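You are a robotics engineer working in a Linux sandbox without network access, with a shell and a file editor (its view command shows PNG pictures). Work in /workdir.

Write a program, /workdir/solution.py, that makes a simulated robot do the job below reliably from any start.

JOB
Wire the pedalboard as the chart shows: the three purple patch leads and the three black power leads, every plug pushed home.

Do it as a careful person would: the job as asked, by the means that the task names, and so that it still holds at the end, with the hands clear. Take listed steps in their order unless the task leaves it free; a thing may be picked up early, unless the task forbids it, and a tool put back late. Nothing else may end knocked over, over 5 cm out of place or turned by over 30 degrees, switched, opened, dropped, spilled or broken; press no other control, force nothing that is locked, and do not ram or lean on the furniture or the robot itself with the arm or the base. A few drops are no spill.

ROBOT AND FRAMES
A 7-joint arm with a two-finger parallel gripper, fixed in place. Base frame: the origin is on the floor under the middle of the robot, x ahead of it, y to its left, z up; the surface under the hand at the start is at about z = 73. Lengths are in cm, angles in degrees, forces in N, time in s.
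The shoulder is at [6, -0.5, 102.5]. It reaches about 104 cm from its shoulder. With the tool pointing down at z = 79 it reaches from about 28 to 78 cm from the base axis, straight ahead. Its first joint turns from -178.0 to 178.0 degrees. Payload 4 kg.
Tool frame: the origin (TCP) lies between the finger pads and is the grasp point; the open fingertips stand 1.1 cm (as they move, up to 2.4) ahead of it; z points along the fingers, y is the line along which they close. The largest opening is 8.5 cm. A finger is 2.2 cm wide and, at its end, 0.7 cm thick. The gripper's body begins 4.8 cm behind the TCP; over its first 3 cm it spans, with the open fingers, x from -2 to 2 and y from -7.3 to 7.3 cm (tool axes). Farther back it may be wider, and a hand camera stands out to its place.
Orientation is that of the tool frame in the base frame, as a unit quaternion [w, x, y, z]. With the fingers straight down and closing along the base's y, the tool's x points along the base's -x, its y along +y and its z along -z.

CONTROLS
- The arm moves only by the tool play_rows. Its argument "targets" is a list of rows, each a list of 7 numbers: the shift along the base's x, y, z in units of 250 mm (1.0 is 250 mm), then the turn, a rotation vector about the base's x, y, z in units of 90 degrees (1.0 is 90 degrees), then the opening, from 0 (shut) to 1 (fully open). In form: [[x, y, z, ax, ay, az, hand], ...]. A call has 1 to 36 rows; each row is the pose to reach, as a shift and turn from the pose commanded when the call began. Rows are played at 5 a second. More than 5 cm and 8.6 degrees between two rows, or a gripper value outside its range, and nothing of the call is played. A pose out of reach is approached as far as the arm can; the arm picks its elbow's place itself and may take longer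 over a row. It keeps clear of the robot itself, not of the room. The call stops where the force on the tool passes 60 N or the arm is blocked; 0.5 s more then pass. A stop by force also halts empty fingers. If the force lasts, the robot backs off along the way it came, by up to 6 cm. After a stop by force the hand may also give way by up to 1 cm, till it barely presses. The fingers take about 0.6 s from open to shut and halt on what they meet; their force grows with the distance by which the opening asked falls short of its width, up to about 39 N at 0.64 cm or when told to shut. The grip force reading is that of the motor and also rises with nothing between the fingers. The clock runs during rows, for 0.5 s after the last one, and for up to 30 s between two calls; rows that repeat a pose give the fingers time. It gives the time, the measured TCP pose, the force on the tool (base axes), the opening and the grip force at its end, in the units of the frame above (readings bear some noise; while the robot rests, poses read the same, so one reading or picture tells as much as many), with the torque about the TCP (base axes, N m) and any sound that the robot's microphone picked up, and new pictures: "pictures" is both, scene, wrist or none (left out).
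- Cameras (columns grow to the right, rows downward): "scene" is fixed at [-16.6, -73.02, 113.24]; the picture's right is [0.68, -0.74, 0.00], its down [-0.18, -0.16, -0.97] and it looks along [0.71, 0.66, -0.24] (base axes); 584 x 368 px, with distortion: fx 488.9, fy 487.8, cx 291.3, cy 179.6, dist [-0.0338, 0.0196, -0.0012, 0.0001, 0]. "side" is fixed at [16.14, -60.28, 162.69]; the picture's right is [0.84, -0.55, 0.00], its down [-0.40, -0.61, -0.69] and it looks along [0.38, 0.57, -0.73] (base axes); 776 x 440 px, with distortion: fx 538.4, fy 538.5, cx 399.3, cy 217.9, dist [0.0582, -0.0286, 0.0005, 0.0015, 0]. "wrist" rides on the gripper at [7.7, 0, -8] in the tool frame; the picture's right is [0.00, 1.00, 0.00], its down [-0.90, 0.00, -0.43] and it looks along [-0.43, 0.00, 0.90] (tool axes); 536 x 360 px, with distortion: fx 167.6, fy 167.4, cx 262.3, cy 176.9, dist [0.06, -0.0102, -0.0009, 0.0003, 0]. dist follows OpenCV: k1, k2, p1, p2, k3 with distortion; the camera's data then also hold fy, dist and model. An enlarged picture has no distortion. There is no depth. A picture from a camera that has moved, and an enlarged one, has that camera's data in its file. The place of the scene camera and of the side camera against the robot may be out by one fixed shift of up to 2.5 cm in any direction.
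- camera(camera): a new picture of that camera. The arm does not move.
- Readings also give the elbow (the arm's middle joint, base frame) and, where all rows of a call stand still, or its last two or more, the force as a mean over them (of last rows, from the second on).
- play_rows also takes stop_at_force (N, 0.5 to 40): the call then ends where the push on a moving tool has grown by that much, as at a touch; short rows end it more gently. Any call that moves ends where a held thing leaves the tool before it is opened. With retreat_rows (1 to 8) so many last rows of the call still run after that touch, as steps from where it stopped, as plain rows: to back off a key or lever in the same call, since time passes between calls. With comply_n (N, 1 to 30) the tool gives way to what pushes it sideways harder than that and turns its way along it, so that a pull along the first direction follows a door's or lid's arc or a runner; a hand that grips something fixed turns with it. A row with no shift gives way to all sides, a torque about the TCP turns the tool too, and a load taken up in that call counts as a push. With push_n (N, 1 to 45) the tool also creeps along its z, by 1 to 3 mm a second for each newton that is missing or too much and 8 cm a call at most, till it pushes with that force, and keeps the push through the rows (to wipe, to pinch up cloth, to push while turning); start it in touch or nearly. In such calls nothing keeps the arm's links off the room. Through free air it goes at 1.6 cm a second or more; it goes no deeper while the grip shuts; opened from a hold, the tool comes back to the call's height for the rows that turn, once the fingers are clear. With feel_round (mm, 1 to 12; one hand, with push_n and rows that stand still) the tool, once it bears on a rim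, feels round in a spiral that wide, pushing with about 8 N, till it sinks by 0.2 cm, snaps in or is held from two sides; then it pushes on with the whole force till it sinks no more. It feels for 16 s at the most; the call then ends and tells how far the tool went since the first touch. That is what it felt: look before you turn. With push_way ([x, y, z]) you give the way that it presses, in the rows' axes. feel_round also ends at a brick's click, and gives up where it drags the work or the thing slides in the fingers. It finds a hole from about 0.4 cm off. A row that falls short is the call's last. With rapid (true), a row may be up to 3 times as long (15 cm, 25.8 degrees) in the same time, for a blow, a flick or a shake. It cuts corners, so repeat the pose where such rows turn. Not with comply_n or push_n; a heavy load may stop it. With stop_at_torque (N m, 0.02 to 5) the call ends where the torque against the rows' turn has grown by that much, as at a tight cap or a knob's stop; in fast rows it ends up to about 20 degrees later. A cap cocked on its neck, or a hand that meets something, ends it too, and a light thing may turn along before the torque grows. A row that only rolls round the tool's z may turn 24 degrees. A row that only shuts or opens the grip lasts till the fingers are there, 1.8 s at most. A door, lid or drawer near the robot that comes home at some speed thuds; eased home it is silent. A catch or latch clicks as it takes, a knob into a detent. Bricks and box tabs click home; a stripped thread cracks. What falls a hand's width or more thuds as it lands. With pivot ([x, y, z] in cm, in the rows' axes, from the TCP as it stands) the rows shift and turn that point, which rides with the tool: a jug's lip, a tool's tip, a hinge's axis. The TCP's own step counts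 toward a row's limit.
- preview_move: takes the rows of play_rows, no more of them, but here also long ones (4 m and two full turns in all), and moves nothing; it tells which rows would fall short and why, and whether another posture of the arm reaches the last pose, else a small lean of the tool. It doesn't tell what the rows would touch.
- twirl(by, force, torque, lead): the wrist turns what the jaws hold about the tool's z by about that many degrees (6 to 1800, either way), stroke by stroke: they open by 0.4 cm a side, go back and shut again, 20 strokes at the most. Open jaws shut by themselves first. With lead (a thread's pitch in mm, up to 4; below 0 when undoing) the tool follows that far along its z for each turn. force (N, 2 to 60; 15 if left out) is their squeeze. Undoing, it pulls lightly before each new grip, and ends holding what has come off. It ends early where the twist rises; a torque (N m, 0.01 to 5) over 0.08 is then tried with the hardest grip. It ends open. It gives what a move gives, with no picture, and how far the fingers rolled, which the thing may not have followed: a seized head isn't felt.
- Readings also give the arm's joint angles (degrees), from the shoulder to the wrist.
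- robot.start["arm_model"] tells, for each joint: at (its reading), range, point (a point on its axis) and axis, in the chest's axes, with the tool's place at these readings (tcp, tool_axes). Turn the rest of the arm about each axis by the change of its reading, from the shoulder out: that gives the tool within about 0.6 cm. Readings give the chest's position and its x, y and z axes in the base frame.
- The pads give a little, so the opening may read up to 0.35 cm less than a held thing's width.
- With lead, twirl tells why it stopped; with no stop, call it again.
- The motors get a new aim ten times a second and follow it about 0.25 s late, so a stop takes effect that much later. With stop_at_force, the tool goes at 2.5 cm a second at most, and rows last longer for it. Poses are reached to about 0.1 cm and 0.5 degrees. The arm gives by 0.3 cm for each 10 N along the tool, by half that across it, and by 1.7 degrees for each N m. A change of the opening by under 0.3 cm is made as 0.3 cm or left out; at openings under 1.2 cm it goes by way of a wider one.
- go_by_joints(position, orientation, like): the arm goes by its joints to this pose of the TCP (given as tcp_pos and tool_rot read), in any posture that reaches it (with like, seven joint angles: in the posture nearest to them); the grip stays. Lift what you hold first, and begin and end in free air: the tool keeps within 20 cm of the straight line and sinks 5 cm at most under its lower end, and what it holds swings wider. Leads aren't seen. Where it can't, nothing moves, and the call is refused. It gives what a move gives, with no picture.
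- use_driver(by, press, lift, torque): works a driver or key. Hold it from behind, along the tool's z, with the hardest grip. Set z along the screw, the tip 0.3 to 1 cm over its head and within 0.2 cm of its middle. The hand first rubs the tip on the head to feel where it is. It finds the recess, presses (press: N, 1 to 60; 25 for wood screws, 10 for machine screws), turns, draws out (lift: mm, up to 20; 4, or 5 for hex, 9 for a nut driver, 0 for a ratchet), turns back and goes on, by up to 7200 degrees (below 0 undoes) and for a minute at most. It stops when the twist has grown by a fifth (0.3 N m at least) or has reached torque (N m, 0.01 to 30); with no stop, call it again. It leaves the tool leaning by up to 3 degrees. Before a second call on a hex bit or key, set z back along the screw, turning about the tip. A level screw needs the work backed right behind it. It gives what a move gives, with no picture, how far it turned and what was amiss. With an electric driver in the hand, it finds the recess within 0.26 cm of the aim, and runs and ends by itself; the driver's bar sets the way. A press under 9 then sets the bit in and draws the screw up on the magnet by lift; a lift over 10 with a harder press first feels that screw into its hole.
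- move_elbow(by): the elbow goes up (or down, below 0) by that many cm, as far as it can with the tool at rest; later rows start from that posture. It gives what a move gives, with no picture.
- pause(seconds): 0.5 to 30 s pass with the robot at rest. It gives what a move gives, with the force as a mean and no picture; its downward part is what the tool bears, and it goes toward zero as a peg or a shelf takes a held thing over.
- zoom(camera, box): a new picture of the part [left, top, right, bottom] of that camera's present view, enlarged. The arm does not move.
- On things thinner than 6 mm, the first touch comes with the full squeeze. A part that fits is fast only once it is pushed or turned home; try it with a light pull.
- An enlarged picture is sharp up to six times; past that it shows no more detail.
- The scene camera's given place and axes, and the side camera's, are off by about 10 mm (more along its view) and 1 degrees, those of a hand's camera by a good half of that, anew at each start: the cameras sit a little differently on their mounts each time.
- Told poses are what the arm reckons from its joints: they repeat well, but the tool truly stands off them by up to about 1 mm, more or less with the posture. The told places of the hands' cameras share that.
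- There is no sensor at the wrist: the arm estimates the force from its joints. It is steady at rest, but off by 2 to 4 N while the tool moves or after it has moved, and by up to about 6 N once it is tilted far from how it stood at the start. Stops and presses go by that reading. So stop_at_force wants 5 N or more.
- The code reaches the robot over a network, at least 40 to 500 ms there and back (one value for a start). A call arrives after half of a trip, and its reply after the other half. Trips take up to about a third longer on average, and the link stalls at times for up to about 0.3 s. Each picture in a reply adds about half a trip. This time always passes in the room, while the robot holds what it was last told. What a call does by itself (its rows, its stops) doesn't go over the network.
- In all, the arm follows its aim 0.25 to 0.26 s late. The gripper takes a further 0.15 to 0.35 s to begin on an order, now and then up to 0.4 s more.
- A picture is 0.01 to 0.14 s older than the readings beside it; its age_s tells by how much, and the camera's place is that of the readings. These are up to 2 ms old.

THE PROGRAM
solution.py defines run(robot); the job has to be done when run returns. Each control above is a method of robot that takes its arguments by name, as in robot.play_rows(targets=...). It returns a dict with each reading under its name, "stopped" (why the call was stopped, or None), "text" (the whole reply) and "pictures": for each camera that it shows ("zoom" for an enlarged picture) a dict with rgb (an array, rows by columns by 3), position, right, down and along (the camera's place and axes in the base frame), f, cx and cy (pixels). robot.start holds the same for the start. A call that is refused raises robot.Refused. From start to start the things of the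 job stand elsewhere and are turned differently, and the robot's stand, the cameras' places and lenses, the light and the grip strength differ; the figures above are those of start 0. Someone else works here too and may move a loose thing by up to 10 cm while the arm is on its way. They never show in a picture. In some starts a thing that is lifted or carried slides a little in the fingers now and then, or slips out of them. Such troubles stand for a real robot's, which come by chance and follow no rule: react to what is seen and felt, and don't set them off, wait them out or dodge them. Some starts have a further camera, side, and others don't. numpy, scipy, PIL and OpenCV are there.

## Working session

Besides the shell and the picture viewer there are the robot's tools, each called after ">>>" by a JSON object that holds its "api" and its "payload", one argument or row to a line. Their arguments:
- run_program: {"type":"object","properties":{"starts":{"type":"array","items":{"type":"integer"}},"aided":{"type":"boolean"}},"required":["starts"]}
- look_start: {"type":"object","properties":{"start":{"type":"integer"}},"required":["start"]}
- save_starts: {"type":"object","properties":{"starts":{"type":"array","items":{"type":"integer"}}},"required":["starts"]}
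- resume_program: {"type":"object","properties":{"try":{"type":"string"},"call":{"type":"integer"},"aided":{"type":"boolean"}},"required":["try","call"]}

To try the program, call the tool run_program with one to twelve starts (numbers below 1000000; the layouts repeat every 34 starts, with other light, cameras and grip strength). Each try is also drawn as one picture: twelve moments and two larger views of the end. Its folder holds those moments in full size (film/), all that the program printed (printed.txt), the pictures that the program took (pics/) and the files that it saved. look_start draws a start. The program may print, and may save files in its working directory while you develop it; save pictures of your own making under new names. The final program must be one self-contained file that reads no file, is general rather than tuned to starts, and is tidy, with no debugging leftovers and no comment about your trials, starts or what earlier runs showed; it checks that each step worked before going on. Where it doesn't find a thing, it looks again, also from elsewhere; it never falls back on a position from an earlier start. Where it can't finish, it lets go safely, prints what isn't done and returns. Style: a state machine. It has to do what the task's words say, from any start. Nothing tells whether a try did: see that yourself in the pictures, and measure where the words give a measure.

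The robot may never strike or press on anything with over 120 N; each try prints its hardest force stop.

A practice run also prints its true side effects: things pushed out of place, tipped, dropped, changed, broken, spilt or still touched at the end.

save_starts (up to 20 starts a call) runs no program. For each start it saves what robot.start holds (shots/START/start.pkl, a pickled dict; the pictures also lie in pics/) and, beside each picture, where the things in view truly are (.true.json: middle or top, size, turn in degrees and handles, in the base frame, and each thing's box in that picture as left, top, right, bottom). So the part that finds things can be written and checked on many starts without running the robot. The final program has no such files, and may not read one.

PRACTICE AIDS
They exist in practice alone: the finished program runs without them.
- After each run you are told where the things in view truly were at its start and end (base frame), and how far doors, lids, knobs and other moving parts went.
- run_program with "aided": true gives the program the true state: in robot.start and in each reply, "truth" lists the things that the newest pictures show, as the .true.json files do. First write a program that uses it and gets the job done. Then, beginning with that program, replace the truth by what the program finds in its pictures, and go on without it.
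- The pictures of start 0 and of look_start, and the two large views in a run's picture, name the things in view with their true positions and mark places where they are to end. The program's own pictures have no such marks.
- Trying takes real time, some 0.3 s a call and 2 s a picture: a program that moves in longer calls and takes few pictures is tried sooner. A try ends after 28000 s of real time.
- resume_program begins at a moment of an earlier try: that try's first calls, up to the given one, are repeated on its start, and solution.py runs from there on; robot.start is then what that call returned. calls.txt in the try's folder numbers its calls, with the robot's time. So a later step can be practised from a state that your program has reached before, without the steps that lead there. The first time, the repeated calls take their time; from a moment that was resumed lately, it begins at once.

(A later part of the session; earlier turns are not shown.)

```bash
cd /workdir && cat src/a_head.py src/b_geo.py
```

```text
"""Wire the pedalboard: three purple patch leads and three black power leads.

The wrist camera finds the pedal row, its sockets and the loose plugs.  Each lead is lifted by
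one plug till it hangs free and is laid down so that its other plug comes to lie on bare board;
then one plug after the other is pushed into its socket until it snaps home.

Lengths are in cm, angles in degrees, forces in N.  "Row" coordinates (u, v, h) start on the bare
board under the middle socket of the power supply: u points into the pedals, v to the left, h up.
"""
import contextlib
import copy
import dataclasses
import functools
import itertools
import math
from dataclasses import dataclass

import cv2
import numpy as np
from scipy.optimize import least_squares
from scipy.spatial.transform import Rotation

# ---------------------------------------------------------------- the things of the job

SOCKETS = {
    "INPUT OUT": 18.87,
    "BOOST IN": 14.0, "BOOST 18V": 10.9, "BOOST OUT": 7.8,
    "POWER 9V": 3.1, "POWER 12V": 0.0, "POWER 18V": -3.1,
    "PHASER IN": -7.8, "PHASER 9V": -10.9, "PHASER OUT": -14.0,
    "REVERB IN": -18.4, "REVERB 12V": -21.5, "REVERB OUT": -24.6,
}
COLOURED_PEDALS = {"orange": 10.9, "green": -10.9, "blue": -21.5}
PEDAL_WIDTH, PEDAL_DEPTH, PEDAL_TOP = 9.3, 12.0, 6.7
SOCKET_HEIGHT = 4.42
CABLE_STUB = 2.0
BOARD_THICKNESS = 1.2
TABLE_HEIGHT = 72.9
BOARD_CORNERS = (-19.4, -45.0), (13.6, 40.3)
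TABLE_CORNERS = (-21.0, -62.0), (48.0, 58.0)
PEDAL_CORNERS = (-0.6, -26.8), (12.6, 21.8)
APRON_CORNERS = (-8.5, -26.8), (0.0, 21.8)
KNOB_CORNERS = (5.0, -26.0, 0.0), (11.8, 15.4, 8.7)
CHART_WIDTH, CHART_HEIGHT, CHART_SLOPE = 42.0, 30.0, 0.4

# ---------------------------------------------------------------- geometry

UP = np.array([0.0, 0.0, 1.0])


def turn(axis, degrees):
    return Rotation.from_euler(axis, degrees, degrees=True).as_matrix()


def heading(yaw):
    return np.array([math.cos(math.radians(yaw)), math.sin(math.radians(yaw)), 0.0])


def bearing(vector):
    return math.degrees(math.atan2(vector[1], vector[0]))


def wrap(degrees):
    return (degrees + 180.0) % 360.0 - 180.0


def unit(vector):
    return vector / np.linalg.norm(vector, axis=-1, keepdims=True)


def ramp(values, zero, one):
    return np.clip((values - zero) / (one - zero), 0.0, 1.0)


def pose_of(position, yaw, lean=0.0, roll=0.0):
    """A pose of the hand: the camera looks toward yaw, lean swings the fingertips that way, roll to the left."""
    return np.array([*position, yaw, lean, roll], float)


def hand_axes(pose):
    """The hand's own axes: ahead (away from the camera), left, and up from the fingertips."""
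    return Rotation.from_euler("ZYX", [pose[3], -pose[4], pose[5]], degrees=True).as_matrix()


def pose_with(position, axes, yaw):
    """The pose with those axes, its yaw counted near the given one."""
    angles = Rotation.from_matrix(axes).as_euler("ZYX", degrees=True)
    return pose_of(position, yaw + wrap(angles[0] - yaw), -angles[1], angles[2])


def from_hand(pose, points):
    return np.asarray(points, float) @ hand_axes(pose).T + pose[:3]


def placed(points, poses, height):
    """The points of a level frame at that height, for each of its poses (x, y, yaw)."""
    turns = Rotation.from_euler("z", poses[:, 2:], degrees=True).as_matrix().transpose(0, 2, 1)
    return points @ turns + np.c_[poses[:, :2], np.full(len(poses), height)][:, None]


def box_distance(points, low, high):
    return np.maximum(np.subtract(low, points), np.subtract(points, high)).max(-1)


@dataclass
class Frame:
    """A level frame: its origin and the direction of its first axis."""
    origin: np.ndarray
    yaw: float

    def world(self, points):
        return np.asarray(points, float) @ turn("z", self.yaw).T + self.origin

    def local(self, points):
        return (np.asarray(points, float) - self.origin) @ turn("z", self.yaw)


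# ---------------------------------------------------------------- pictures

class View:
    """One picture with its camera, corrected by fix (shift and turn in the camera's own axes)."""

    def __init__(self, picture, fix=np.zeros(6)):
        self.rgb = picture["rgb"]
        told = np.array([picture["right"], picture["down"], picture["along"]], float)
        self.position = np.asarray(picture["position"], float) + fix[:3] @ told
        self.axes = Rotation.from_rotvec(fix[3:], degrees=True).as_matrix().T @ told
        self.focal = np.array([picture["f"], picture.get("fy", picture["f"])], float)
        self.centre = np.array([picture["cx"], picture["cy"]], float)
        self.dist = np.asarray(picture.get("dist", np.zeros(5)), float)

    def in_hand(self, pose):
        """The same view in the axes of a hand at that pose."""
        view = copy.copy(self)
        view.position, view.axes = (self.position - pose[:3]) @ hand_axes(pose), self.axes @ hand_axes(pose)
        return view

    def project(self, points):
        """Pixels of points; far outside the picture for those that the lens cannot see."""
        local = (np.asarray(points, float) - self.position) @ self.axes.T
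        flat = local[..., :2] / np.maximum(local[..., 2:], 1e-3)
        x, y = flat[..., 0], flat[..., 1]
        square = x * x + y * y
        if self.dist.any():
            k1, k2, p1, p2, k3 = self.dist
            gain = 1 + square * (k1 + square * (k2 + square * k3))
            flat = np.stack([x * gain + 2 * p1 * x * y + p2 * (square + 2 * x * x),
                             y * gain + p1 * (square + 2 * y * y) + 2 * p2 * x * y], -1)
        return np.where(square[..., None] < 4.5, flat * self.focal + self.centre, -1e4)

    def holds(self, points):
        return box_distance(self.project(points), (0, 0), self.rgb.shape[1::-1]).max() < 0

    def sample(self, image, points):
        """Values of image at a two-dimensional array of points; zero outside the picture."""
        pixels = self.project(points).astype(np.float32)
        return cv2.remap(image, pixels[..., 0], pixels[..., 1], cv2.INTER_LINEAR)


def grid(first, second, third):
    """Points of a plane: two of the arguments are ranges, the other is a number."""
    return np.stack(np.meshgrid(first, second, third, indexing="ij"), -1).squeeze()


def pedal_colours(rgb):
    """How orange, green and blue each pixel is."""
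    hue, saturation, value = cv2.split(cv2.cvtColor(rgb.astype(np.float32) / 255, cv2.COLOR_RGB2HSV))
    lit = ramp(value, 0.1, 0.2)
    bands = {"orange": (26, 20, 0.55), "green": (130, 45, 0.3), "blue": (214, 22, 0.4)}
    masks = {name: lit * ramp(np.abs(hue - middle), spread, 0.7 * spread) * ramp(saturation, least, least + 0.12)
             for name, (middle, spread, least) in bands.items()}
    return {name: cv2.GaussianBlur(mask, (0, 0), 1.0) for name, mask in masks.items()}


def peaks(score, least, spacing):
    """Local maxima of score above least, best first, as (row, column) with fractions."""
    tops = (score >= cv2.dilate(score, np.ones((spacing, spacing)))) & (score > least)
    tops[[0, -1]] = tops[:, [0, -1]] = False
    found = []
    for i, j in sorted(zip(*np.nonzero(tops)), key=lambda at: -score[at]):
        shift = [0.5 * (a - b) / (a + b - 2 * score[i, j] - 1e-9)
                 for a, b in ((score[i - 1, j], score[i + 1, j]), (score[i, j - 1], score[i, j + 1]))]
        if all(max(abs(i - a), abs(j - b)) > spacing / 2 for a, b in found):
            found.append((i + shift[0], j + shift[1]))
    return found


def climb(score, start, steps, shrinks=6):
    """The best place near start, by ever smaller steps along the rows of steps."""
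    pattern = np.array(list(itertools.product((0, -1, 1), repeat=len(steps)))) @ np.asarray(steps, float)
    for _ in range(60):
        scores = score(start + pattern)
        best = int(np.argmax(scores))
        start = start + pattern[best]
        if best == 0:
            pattern, shrinks = pattern * 0.55, shrinks - 1
            if shrinks == 0:
                break
    return start, float(scores[best])


# ---------------------------------------------------------------- finding the pedal row

def row_score(view, colours, poses, board_z):
    """How well the coloured pedal tops match the picture at each pose (x, y, yaw): 1 is perfect."""
    half, depth = PEDAL_WIDTH / 2, PEDAL_DEPTH
    inside = grid(np.linspace(0.5, depth - 0.5, 8), np.linspace(0.5 - half, half - 0.5, 7), PEDAL_TOP).reshape(-1, 3)
    around = [(u, v, PEDAL_TOP) for u in np.linspace(1, depth - 1, 6) for v in (-half - 0.7, half + 0.7)]
    around += [(depth + 0.7, v, PEDAL_TOP) for v in np.linspace(1 - half, half - 1, 5)]
    ahead = [(u, v, h) for u, h in ((-0.7, PEDAL_TOP), (-0.7, 1.5)) for v in np.linspace(1 - half, half - 1, 5)]
    model = np.vstack([inside, around, ahead])
    scores = []
    for name, middle in COLOURED_PEDALS.items():
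        values = view.sample(colours[name], placed(model + [0, middle, 0], poses, board_z))
        spill = np.hstack([values[:, len(inside):-10], np.minimum(values[:, -10:-5], values[:, -5:])])
        scores.append(values[:, :len(inside)].mean(1) - 0.6 * spill.mean(1))
    return np.mean(scores, 0)


def find_row(view, board_z):
    """The frame of the pedal row by the colours of the pedals' tops, and how well they match."""
    colours = pedal_colours(view.rgb)
    plane = grid(np.arange(0.0, 100.0), np.arange(-70.0, 90.0), board_z + PEDAL_TOP)
    green = cv2.blur(view.sample(colours["green"], plane), (9, 9))
    best, best_score = None, 0.0
    for i, j in peaks(green, 0.25, 9)[:4]:
        middle = plane[round(i), round(j)]
        poses = np.array([[*(middle - turn("z", yaw) @ [PEDAL_DEPTH / 2, COLOURED_PEDALS["green"], 0])[:2], yaw]
                          for yaw in np.arange(-90.0, 91.0, 4.0)])
        pose = poses[np.argmax(row_score(view, colours, poses, board_z))]
        for step in (1.0, 0.5, 0.25, 0.12):
            steps = np.arange(-2, 3) * step
            poses = pose + grid(steps, steps, steps * 2).reshape(-1, 3)
            scores = row_score(view, colours, poses, board_z)
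            pose = poses[np.argmax(scores)]
        if scores.max() > best_score:
            best, best_score = Frame(np.array([pose[0], pose[1], board_z]), pose[2]), float(scores.max())
    return best, best_score


def track_row(then, was, now, guess):
    """The row's frame in the view now, by matching the pedals' tops to the view then, in which it was known."""
    (front, right), (back, left) = PEDAL_CORNERS
    tops = grid(np.arange(front + 0.8, back - 0.6, 0.3), np.arange(right + 1, left - 1, 0.3), PEDAL_TOP).reshape(-1, 3)
    height = was.origin[2]

    def looks(view, poses):
        values = view.sample(cv2.GaussianBlur(view.rgb.astype(np.float32), (0, 0), 1.0), placed(tops, poses, height))
        return unit((values - values.mean(1, keepdims=True)).reshape(len(poses), -1) + 1e-6)

    known = looks(then, np.array([[*was.origin[:2], was.yaw]]))[0]
    fits = [climb(lambda poses: looks(now, poses) @ known, np.r_[row.origin[:2], row.yaw], np.diag([0.5, 0.5, 1.0]))
            for row in (guess, find_row(now, height)[0] or guess)]
    pose, score = max(fits, key=lambda fit: fit[1])
    return Frame(np.r_[pose[:2], height], pose[2]), score


def roundness(image, scale):
    """For each pixel, the share of the contrast around it that lies in rings centred on it."""
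    image = np.sqrt(image.astype(np.float32) + 4)
    reach = int(0.6 * scale) + 1
    radius = np.hypot(*np.mgrid[-reach:reach + 1, -reach:reach + 1]).astype(np.float32) / scale
    rings = [np.clip(1 - np.abs(radius - r) / 0.05, 0, 1) * (radius <= 0.6) for r in np.arange(0, 0.61, 0.05)]
    disc = sum(rings)

    def mean(values, kernel):
        return cv2.filter2D(values, -1, (kernel / kernel.sum()).astype(np.float32))

    level = mean(image, disc)
    total = (mean(image * image, disc) - level ** 2).sum(2)
    in_rings = sum((mean(image, ring) - level) ** 2 * (ring.sum() / disc.sum()) for ring in rings).sum(2)
    return in_rings / (total + 0.15)


def spot_sockets(view, row, left, right, slack, least=0.62):
    """Round openings on the pedals' faces between v = left and right, in row coordinates."""
    scale = 30
    heights = SOCKET_HEIGHT + np.arange(-slack - 0.7, slack + 0.7, 1 / scale)
    sides = np.arange(right - slack - 0.7, left + slack + 0.7, 1 / scale)
    face = view.sample(view.rgb, row.world(grid(0.0, sides, heights)))
    spots = [np.array([0.0, sides[0] + i / scale, heights[0] + j / scale])
             for i, j in peaks(roundness(face, scale), least, scale)]
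    return [s for s in spots if abs(s[2] - SOCKET_HEIGHT) < slack and right - slack < s[1] < left + slack]


def survey_sockets(pictures, row, fix):
    """Fit the row's place, each socket's place along it and the camera's seat on its mount."""
    nominal = np.array(list(SOCKETS.values()))
    sides, sightings = nominal, []
    for slack in (1.3, 0.5):
        sightings = []
        for picture in pictures:
            view, seen = View(picture, fix), {}
            for spot in spot_sockets(view, row, sides.max(), sides.min(), slack):
                index = int(np.argmin(np.abs(sides - spot[1])))
                if abs(sides[index] - spot[1]) < slack:
                    seen.setdefault(index, row.world(spot))
            if seen:
                sightings.append((picture, list(seen), view.project(list(seen.values()))))
        if sum(len(indices) for _, indices, _ in sightings) < 12:
            return None

        def unpack(x):
            return x[:6], Frame(np.array([x[6], x[7], row.origin[2]]), x[8]), nominal + x[9:]

        def misfit(x):
            new_fix, new_row, new_sides = unpack(x)
            points = new_row.world([(0.0, v, SOCKET_HEIGHT) for v in new_sides])
            errors = []
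            for picture, indices, pixels in sightings:
                view = View(picture, new_fix)
                distance = np.linalg.norm(points[indices] - view.position, axis=1, keepdims=True)
                errors.append(((view.project(points[indices]) - pixels) * distance / view.focal).ravel() / 0.04)
            return np.concatenate([new_fix / 0.5, x[9:] / 0.15, *errors])

        fit = least_squares(misfit, np.r_[fix, row.origin[:2], row.yaw, sides - nominal], loss="soft_l1")
        fix, row, sides = unpack(fit.x)
    error = 0.04 * float(np.median(np.abs(fit.fun[6 + len(nominal):])))
    return fix, row, dict(zip(SOCKETS, sides)), error, sum(len(indices) for _, indices, _ in sightings)


def find_chart(view, row):
    """The frame at the middle of the chart's foot, by its white edges against the table."""
    white = cv2.GaussianBlur(view.rgb.min(2).astype(np.float32), (0, 0), 1.5)
    half = CHART_WIDTH / 2
    inside, outside = (np.array([(CHART_SLOPE * h, b, h) for h, b in
                                 [(gap, b) for b in np.linspace(2 - half, half - 2, 10)]
                                 + [(h, side * (half - gap)) for h in np.linspace(1, 9, 5) for side in (-1, 1)]])
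                       for gap in (0.8, -0.8))

    def score(poses):
        bright, dim = (view.sample(white, row.world(placed(points, poses, -BOARD_THICKNESS))) for points in (inside, outside))
        return (np.clip(bright / (dim + 1) - 1, -0.25, 0.25) * (dim > 0)).mean(1) / 0.25

    poses = grid(np.arange(15.0, 36.0), np.arange(-22.0, 18.0), np.arange(-21.0, 22.0, 3.0)).reshape(-1, 3)
    pose, quality = climb(score, poses[np.argmax(score(poses))], np.diag([0.5, 0.5, 1.5]), 2)
    return Frame(row.world([*pose[:2], -BOARD_THICKNESS]), row.yaw + pose[2]) if quality > 0.5 else None
```

```bash
cd /workdir && cat src/c_plug.py src/d_arm.py
```

```text
# ---------------------------------------------------------------- finding plugs

@dataclass(frozen=True)
class Kind:
    """A kind of plug; places along it are measured from its tip."""
    colour: str
    outline: tuple
    shaft: float
    ring: float | None
    grip: float
    depth: float
    cable: float

    @property
    def radius(self):
        return self.outline[0][1]

    @property
    def length(self):
        return self.outline[3][0]


JACK = Kind("purple", ((3.55, 0.7), (6.1, 0.7), (6.4, 0.4), (7.31, 0.3), (7.32, 0.21)),
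            shaft=0.31, ring=None, grip=4.9, depth=3.0, cable=28.0)
POWER = Kind("black", ((0.95, 0.6), (3.55, 0.6), (3.8, 0.34), (4.72, 0.25), (4.73, 0.175)),
             shaft=0.25, ring=1.26, grip=2.7, depth=0.95, cable=34.0)
TIP_SHIFT_PER_DEGREE = 0.09


@dataclass(eq=False)
class Plug:
    """A plug as seen: the point of its axis where it is gripped, and where its tip points."""
    kind: Kind
    point: np.ndarray
    yaw: float
    pitch: float = 0.0
    score: float = 0.0

    @property
    def axis(self):
        return turn("z", self.yaw) @ turn("y", -self.pitch)[:, 0]

    def at(self, place):
        return self.point + self.axis * (self.kind.grip - place)


def near(plug, others, distance):
    """Whether one of the others is of the same kind and lies within that distance of plug."""
    return any(other.kind is plug.kind and np.linalg.norm(other.point - plug.point) < distance for other in others)


def plug_colours(view, distance, blur=0.06):
    """How purple, black, yellow and grey each pixel is against its surroundings, blurred by so many cm."""
    scale = view.focal[0] / distance
    rgb = cv2.GaussianBlur(view.rgb.astype(np.float32), (0, 0), max(0.7, 0.03 * scale))
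    red, green, blue = cv2.split(rgb)
    value = rgb.max(2)
    total = rgb.sum(2) + 0.15 * np.percentile(value[::4, ::4], 75)

    def square(side):
        return np.ones((2 * round(side * scale / 2) + 1,) * 2, np.uint8)

    purple = ((red + blue) / 2 - green) / total * ramp(np.minimum(blue - green, red - 0.6 * green) / total, 0.0, 0.05)
    ground = cv2.morphologyEx(value, cv2.MORPH_CLOSE, square(2.4))
    yellow = np.maximum(green - blue, 0) * ramp(green / (red + 1), 0.55, 0.68) * ramp(red / (green + 1), 0.8, 1.0)
    maps = {"purple": ramp(purple / np.clip(cv2.dilate(purple, square(0.6)), 0.11, 0.17), 0.3, 0.7),
            "black": ramp(value / (ground + 1), 0.62, 0.32),
            "yellow": ramp(yellow / total, 0.095, 0.18) * ramp(yellow / (cv2.dilate(yellow, square(0.5)) + 1), 0.25, 0.65),
            "grey": ramp((value - rgb.min(2)) / total, 0.1, 0.05)}
    return {name: cv2.GaussianBlur(image.astype(np.float32), (0, 0), max(0.6, blur * scale)) for name, image in maps.items()}


@functools.cache
def plug_model(kind, part):
    """For each colour, test points (place, sideways, toward the camera, weight) on the front, rear or whole plug."""
    places, radii = np.array(kind.outline).T
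    edge = 0.12

    def over(stations, radius=None):
        points = []
        for place in stations:
            r = radius or np.interp(place, places, radii)
            points += [(place, t, math.sqrt(r * r - t * t)) for t in (0.75 * (edge - r), 0.0, 0.75 * (r - edge))]
        return points

    def beside(stations, gap=edge, radius=None):
        return [(place, side * ((radius or np.interp(place, places, radii)) + gap), 0.0)
                for place in stations for side in (-1, 1)]

    own, end = kind.colour, kind.length
    if kind.ring is None:
        first, shaft = places[0] + edge, np.linspace(0.4, 2.6, 5)
        front = [(own, 1.0, over([first])), (own, -1.0, over([places[0] - edge], radii[0]))]
        extra = [("grey", 0.15, over(shaft, kind.shaft)), ("grey", -0.15, beside(shaft, radius=kind.shaft))]
    else:
        first, extra = kind.ring + 0.3, []
        front = [("yellow", 1.0, over([kind.ring])), ("yellow", -1.0, over([kind.ring - 0.3, first]))]
    step = (radii[3] - radii[4]) / 2
    body, relief = np.linspace(first, places[1] - edge, 6), np.linspace(places[2] + edge, end - edge, 4)
    rear = [(own, 1.0, beside(end - np.array([0.1, 0.2, 0.3]), -step)),
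            (own, -1.0, beside(end + np.array([0.15, 0.25, 0.35]), step)),
            (own, 0.5, beside(relief[1:], -step)), (own, -0.5, beside(relief[1:], step))]
    whole = [(own, 0.55, over(body) + beside(body, -edge)), (own, -0.55, beside(body)),
             (own, 0.2, over(relief)), (own, -0.25, beside(relief)), (own, -0.1, beside([end + edge, end + 0.4])),
             (own, -0.1, beside([places[2] + edge], -edge, radii[0])),
             (own, -0.3, beside(places[0] - np.array([0.6, 1.0, 1.4]), -edge, radii[0])),
             *((colour, 0.3 * weight, points) for colour, weight, points in front), *extra]
    model = {}
    for colour, weight, points in {"front": front, "rear": rear, "whole": whole}[part]:
        model.setdefault(colour, []).extend((*point, weight / len(points)) for point in points)
    return {colour: np.array(points) for colour, points in model.items()}


def plug_score(kind, sights, poses, part="whole"):
    """How well a plug at each pose (x, y, z, yaw, pitch) matches the sights: about 1 is perfect."""
    yaw, pitch = np.radians(poses[:, 3]), np.radians(poses[:, 4])
    axis = np.stack([np.cos(yaw) * np.cos(pitch), np.sin(yaw) * np.cos(pitch), np.sin(pitch)], -1)
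    score = np.zeros(len(poses))
    for view, colours in sights:
        sideways = unit(np.cross(axis, view.position - poses[:, :3]))
        axes = np.stack([-axis, sideways, np.cross(sideways, axis)], 1)
        for colour, model in plug_model(kind, part).items():
            points = poses[:, None, :3] + (model[:, :3] - [kind.grip, 0, 0]) @ axes
            score += view.sample(colours[colour], points) @ model[:, 3]
    return score / len(sights)


def fit_plug(plug, sights, free=False):
    """Refine a plug's pose: lying level at its height, or with height and pitch free as well."""
    steps = np.diag([0.15, 0.15, 0.2, 4.0, 4.0])[[0, 1, 2, 3, 4] if free else [0, 1, 3]]
    pose, score = climb(lambda poses: plug_score(plug.kind, sights, poses),
                        np.r_[plug.point, plug.yaw, plug.pitch], steps)
    return Plug(plug.kind, pose[:3], wrap(pose[3]), pose[4], score)


def fit_ends(plug, sight):
    """The plug slid along its axis, and turned end for end, to where it matches best."""
    poses = np.array([[*(plug.point + shift * plug.axis), plug.yaw + flip, 0.0]
                      for shift in np.linspace(-1.5, 1.5, 31) for flip in (0, 180)])
    pose = poses[np.argmax(plug_score(plug.kind, [sight], poses))]
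    return fit_plug(Plug(plug.kind, pose[:3], pose[3]), [sight])


def shows(plug, sight):
    """Whether all of the plug lies in the picture and matches well enough; a black one must show its yellow ring."""
    view, colours = sight
    if not view.holds([plug.at(0), plug.at(plug.kind.length)]):
        return False
    if plug.kind.ring is not None:
        arc = np.array([turn("x", angle) @ UP for angle in (-40, -20, 0, 20, 40)]) @ turn("z", plug.yaw).T
        ring = plug.at(plug.kind.ring) + plug.kind.radius * arc[:, None]
        if view.sample(colours["yellow"], ring + np.linspace(-0.3, 0.3, 7)[:, None] * plug.axis).max(1).mean() < 0.15:
            return False
    return plug.score > 0.45


def find_plugs(kind, sight, middle, reach, floor):
    """Plugs within reach of middle, best first; floor gives the height of what bears them, NaN where none can lie."""
    view, colours = sight
    span = np.arange(-reach, reach, 0.15)
    plane = grid(middle[0] + span, middle[1] + span, 0.0)
    heights = floor(plane)
    plane[..., 2] = np.nan_to_num(heights, nan=TABLE_HEIGHT) + kind.radius
    image = view.sample(colours[kind.colour], plane)
    core = cv2.GaussianBlur(image, (0, 0), 2.5)
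    blobs = (core - 0.6 * cv2.GaussianBlur(image, (0, 0), 7.0)) * (core > 0.62) * np.isfinite(heights)
    shifts = grid([-0.5, 0.0, 0.5], [-0.5, 0.0, 0.5], np.arange(0.0, 360.0, 12.0)).reshape(-1, 3)
    found = []
    for i, j in peaks(blobs, 0.25, 7)[:40]:
        poses = np.r_[plane[round(i), round(j)], 0.0, 0.0] + shifts @ np.eye(5)[[0, 1, 3]]
        scores = plug_score(kind, [sight], poses)
        for pose in poses[np.argsort(-scores)[:4]] if scores.max() > 0.2 else []:
            found.append(fit_ends(fit_plug(Plug(kind, pose[:3], pose[3]), [sight]), sight))
    plugs = []
    for plug in sorted(found, key=lambda plug: -plug.score):
        if shows(plug, sight) and all(np.linalg.norm(plug.point - other.point) > 1.2 for other in plugs):
            plugs.append(plug)
    return plugs


def marks_in_hand(held, sight):
    """For the held plug's front band and its rear end: how far ahead and to the left it appears, and how clearly."""
    known = np.r_[held.point, held.yaw, held.pitch]

    def mark(part, aheads, lefts):
        shifts = grid(aheads, lefts, 0.0).reshape(-1, 3)
        scores = plug_score(held.kind, [sight], known + np.c_[shifts, np.zeros((len(shifts), 2))], part)
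        near_best = np.maximum(scores - scores.max() + 0.03, 0.0)
        return *np.average(shifts[:, :2], 0, near_best), scores.max()

    front = mark("front", np.arange(-1.5, 1.5, 0.02), [0.0])
    return np.array([front, mark("rear", front[0] + np.arange(-0.8, 0.8, 0.02), np.arange(-0.3, 0.31, 0.02))])


def nose_tilted(held, view, ahead):
    """A jack plug just gripped so far ahead, tilted as its metal tip shows: a stiff cable can prop its rear up."""
    image = np.sqrt(cv2.GaussianBlur(view.rgb.astype(np.float32), (0, 0), 1.0))
    shifts = np.arange(-0.9, 0.5, 0.02)
    centres = held.at(0.12) + np.outer(ahead + shifts, held.axis)[:, None]
    rays = np.array([heading(angle) for angle in (-50, -25, 0, 25, 50)])

    def contrast(*bands):
        inner, outer = (np.mean([view.sample(image, centres + radius * rays) for radius in band], 0) for band in bands)
        return np.linalg.norm(inner - outer, axis=-1).mean(1)

    edge = contrast((0.2, 0.25), (0.35, 0.4)) - 1.5 * contrast((0.4, 0.45), (0.65, 0.8))
    if edge.max() < 0.8:
        return held
    pitch = np.average(shifts, 0, np.maximum(edge - 0.85 * edge.max(), 0)) / TIP_SHIFT_PER_DEGREE
    if not 1.3 < abs(pitch) < 9:
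        return held
    rise = (JACK.depth - JACK.grip) * math.sin(math.radians(pitch))
    return dataclasses.replace(held, point=held.point + rise * UP, pitch=pitch)


def clear_marks(marks):
    return marks[:, 2] > (0.3, 0.6)


def slipped(held, marks):
    """The held plug, moved in the jaws by the least slide and tilt that explain its marks; None without marks."""
    kind, clear = held.kind, clear_marks(marks)
    if not clear.any():
        return None
    spots = [held.at(kind.ring or kind.outline[0][0]) + kind.radius * UP, held.at(kind.length)]
    effects = []
    for spot in spots:
        (ahead, _, up), (arm_ahead, _, arm_up) = spot - CAMERA_SEAT, spot - held.point
        effects.append([1.0, -ahead / up, math.radians(-ahead / up * arm_ahead - arm_up)])
    effects, seen = np.array(effects)[clear], marks[clear, 0]
    if clear.all() and abs(seen[1] - seen[0]) > 0.11 or np.abs(seen).max() > 0.3:
        spread = np.diag([0.3, 0.2, 4.0]) ** 2
        change = spread @ effects.T @ np.linalg.solve(effects @ spread @ effects.T + 0.04 ** 2 * np.eye(len(seen)), seen)
    else:
        change = [seen.mean(), 0.0, 0.0]
    sideways = marks[1, 1] if clear[1] else 0.0
    return Plug(kind, held.point + [change[0], sideways, change[1]], held.yaw, held.pitch + change[2])


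# ---------------------------------------------------------------- the arm

FULL_OPENING = 8.5
FINGERTIP = 2.4
CAMERA_SEAT = np.array([-7.7, 0.0, 8.0])
TOOL_IN_HAND = np.diag([-1.0, 1.0, -1.0])


def fingertips(opening):
    return np.array([(x, side * (opening / 2 + y), -FINGERTIP) for x in (-1.1, 1.1) for y in (0, 0.7) for side in (-1, 1)])


def hand_outline(opening):
    """Points on the outside of fingers, body, wrist and camera, in the hand's axes."""
    fingers = [(x * depth, side * (opening / 2 + width), z) for x in (-1, 0, 1) for side in (-1, 1)
               for z, depth, width in ((-1.0, 1.1, 1.3), (1.4, 1.3, 1.8), (3.0, 1.8, 2.6), (4.8, 2.0, 3.1))]
    body = [4.5 * heading(angle) + z * UP for angle in range(0, 360, 45) for z in (8, 13, 19, 26)]
    camera = CAMERA_SEAT + grid([-2.5, 2.5], [-2.5, 2.5], [-1.2, 4.0]).reshape(-1, 3)
    return np.vstack([fingertips(opening), fingers, body, camera])


class Arm:
    """Moves the hand through poses and keeps track of the pose last commanded."""

    def __init__(self, robot):
        self.robot = robot
        self.opening = FULL_OPENING
        self.aim = np.zeros(6)
        self.sounds = ""
        self.note(robot.start)
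        self.aim = self.pose
        model = robot.start["arm_model"]
        joints = np.array(model["point"])
        self.shoulder = np.array(robot.start["chest position"]) + [*joints[0, :2], joints[1, 2]]
        self.upper_arm, self.forearm, self.hand_length = np.linalg.norm(
            np.diff([joints[1], joints[3], joints[5], model["tcp"]], axis=0), axis=1)

    def note(self, reply):
        axes = Rotation.from_quat(np.roll(reply["tool_rot"], -1)).as_matrix() @ TOOL_IN_HAND
        self.pose = pose_with(reply["tcp_pos"], axes, self.aim[3])
        self.force = np.array(reply.get("mean force", reply["force"]), float)
        self.joints = reply["joint angles"]
        self.width = reply["grip_width"]
        self.halted = bool(reply.get("stopped"))
        self.sounds += f" {reply.get('heard') or ''}"

    @property
    def empty(self):
        return self.width < 0.15

    def azimuth(self, point):
        return bearing(point[:3] - self.shoulder)

    def unwound(self, yaw, point):
        """That yaw, counted the way the last joint gets there."""
        return self.azimuth(point) + wrap(yaw - self.azimuth(point))

    def reaches(self, pose, spare=0.0):
        down = -hand_axes(pose)[:, 2]
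        wrist = pose[:3] - down * self.hand_length - self.shoulder
        distance, span = np.linalg.norm(wrist), self.upper_arm + self.forearm
        if not 0.345 * span < distance < 0.98 * span - spare or not -140 < pose[3] - bearing(wrist) < 168:
            return False
        rise = math.asin(wrist[2] / distance) - math.acos(
            (distance ** 2 + self.forearm ** 2 - self.upper_arm ** 2) / (2 * distance * self.forearm))
        bend = math.degrees(math.acos(down @ (math.cos(rise) * heading(bearing(wrist)) + math.sin(rise) * UP)))
        unbent = math.atan2(down[2], down @ heading(bearing(wrist))) > rise - math.radians(3)
        return bend < 112 - 2 * spare and not unbent

    def within_reach(self, pose):
        """The pose, tilted toward the shoulder as far as is needed to reach it."""
        outward = heading(self.azimuth(pose) - pose[3])
        for tilt in range(60):
            tilted = pose + np.r_[0, 0, 0, 0, tilt * outward[:2]]
            if self.reaches(tilted, spare=3.0):
                return tilted
        return pose

    def play(self, poses, **options):
        """Play one row for each pose; True if the arm got through all of them."""
        for first in range(0, len(poses), 36):
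            part, start = poses[first:first + 36], hand_axes(self.aim)
            turns = Rotation.from_matrix([hand_axes(p) @ start.T for p in part]).as_rotvec(degrees=True)
            rows = [[*map(float, (p[:3] - self.aim[:3]) / 25), *map(float, t / 90), self.opening / FULL_OPENING]
                    for p, t in zip(part, turns)]
            reply = self.robot.play_rows(targets=rows, **options)
            self.aim = part[-1].copy()
            self.note(reply)
            error = np.abs(self.pose - self.aim)
            if self.halted or "out of reach" in reply["text"] and (error[:3].max() > 0.3 or error[3:].max() > 2):
                self.aim = self.pose
                return False
        return True

    def move(self, *stops, step=4.0, **options):
        """Go through the stops in straight lines, step cm a row at most, starting and ending gently."""
        stops = np.array([self.aim, *stops])
        changes = np.diff(stops, axis=0)
        marks = np.r_[0, np.cumsum(1e-6 + np.maximum(np.linalg.norm(changes[:, :3], axis=1) / step,
                                                     np.abs(changes[:, 3:]).sum(1) / 7.0))]
        ease = min(4, math.ceil(marks[-1]))
        speeds = np.convolve(np.ones(math.ceil(marks[-1])), np.ones(ease))
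        times = np.cumsum(speeds) / speeds.sum() * marks[-1]
        poses = np.array([np.interp(times, marks, values) for values in stops.T]).T
        done = self.play([*poses, poses[-1]], **options)
        self.aim = self.pose
        return done

    def settle(self):
        self.note(self.robot.pause(seconds=0.5))
        self.aim = self.pose

    def shifted(self, shift):
        return self.aim + np.r_[shift, 0.0, 0.0, 0.0]

    def set_opening(self, opening):
        self.opening = opening
        self.play([self.aim] * 4)

    def turn_wrist_over(self):
        """Swing the hand out till it nearly lines up with the forearm, where turning the wrist over is a short way."""
        if self.joints[5] < 0:
            return
        wrist, axes = from_hand(self.aim, self.hand_length * UP), hand_axes(self.aim)
        side, swing = self.azimuth(wrist), min(self.joints[5] - 24.0, 75.0)
        tilts = [Rotation.from_rotvec(angle * heading(side - 90), degrees=True).as_matrix() @ axes
                 for angle in swing * (1 - np.cos(np.linspace(0, math.pi, 22))) / 2]
        self.play([pose_with(wrist - self.hand_length * tilt[:, 2], tilt, self.aim[3]) for tilt in tilts])
        self.take_posture(pose_of(self.aim[:3], side, swing), bend=24.0)
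        self.move(pose_of(wrist - self.hand_length * UP, side))

    def take_posture(self, pose, bend=80.0):
        """Go to pose with the wrist turned over, where its last joint has room both ways."""
        side = self.azimuth(pose)
        like = [side - 15, 15, -20, 85, -165, -bend, pose[3] - side - 15]
        quaternion = np.roll(Rotation.from_matrix(hand_axes(pose) @ TOOL_IN_HAND).as_quat(), 1)
        try:
            reply = self.robot.go_by_joints(position=pose[:3].tolist(), orientation=quaternion.tolist(),
                                            like=[float(angle) for angle in like])
        except self.robot.Refused:
            return False
        self.aim = pose
        self.note(reply)
        self.aim = self.pose
        return self.joints[5] < 0

    def raise_elbow(self):
        if abs(self.joints[2]) > 35:
            with contextlib.suppress(self.robot.Refused):
                self.note(self.robot.move_elbow(by=10))

    def picture(self, box=None):
        if box is None:
            return self.robot.camera(camera="wrist")["pictures"]["wrist"]
        return self.robot.zoom(camera="wrist", box=[int(round(x)) for x in box])["pictures"]["zoom"]
```

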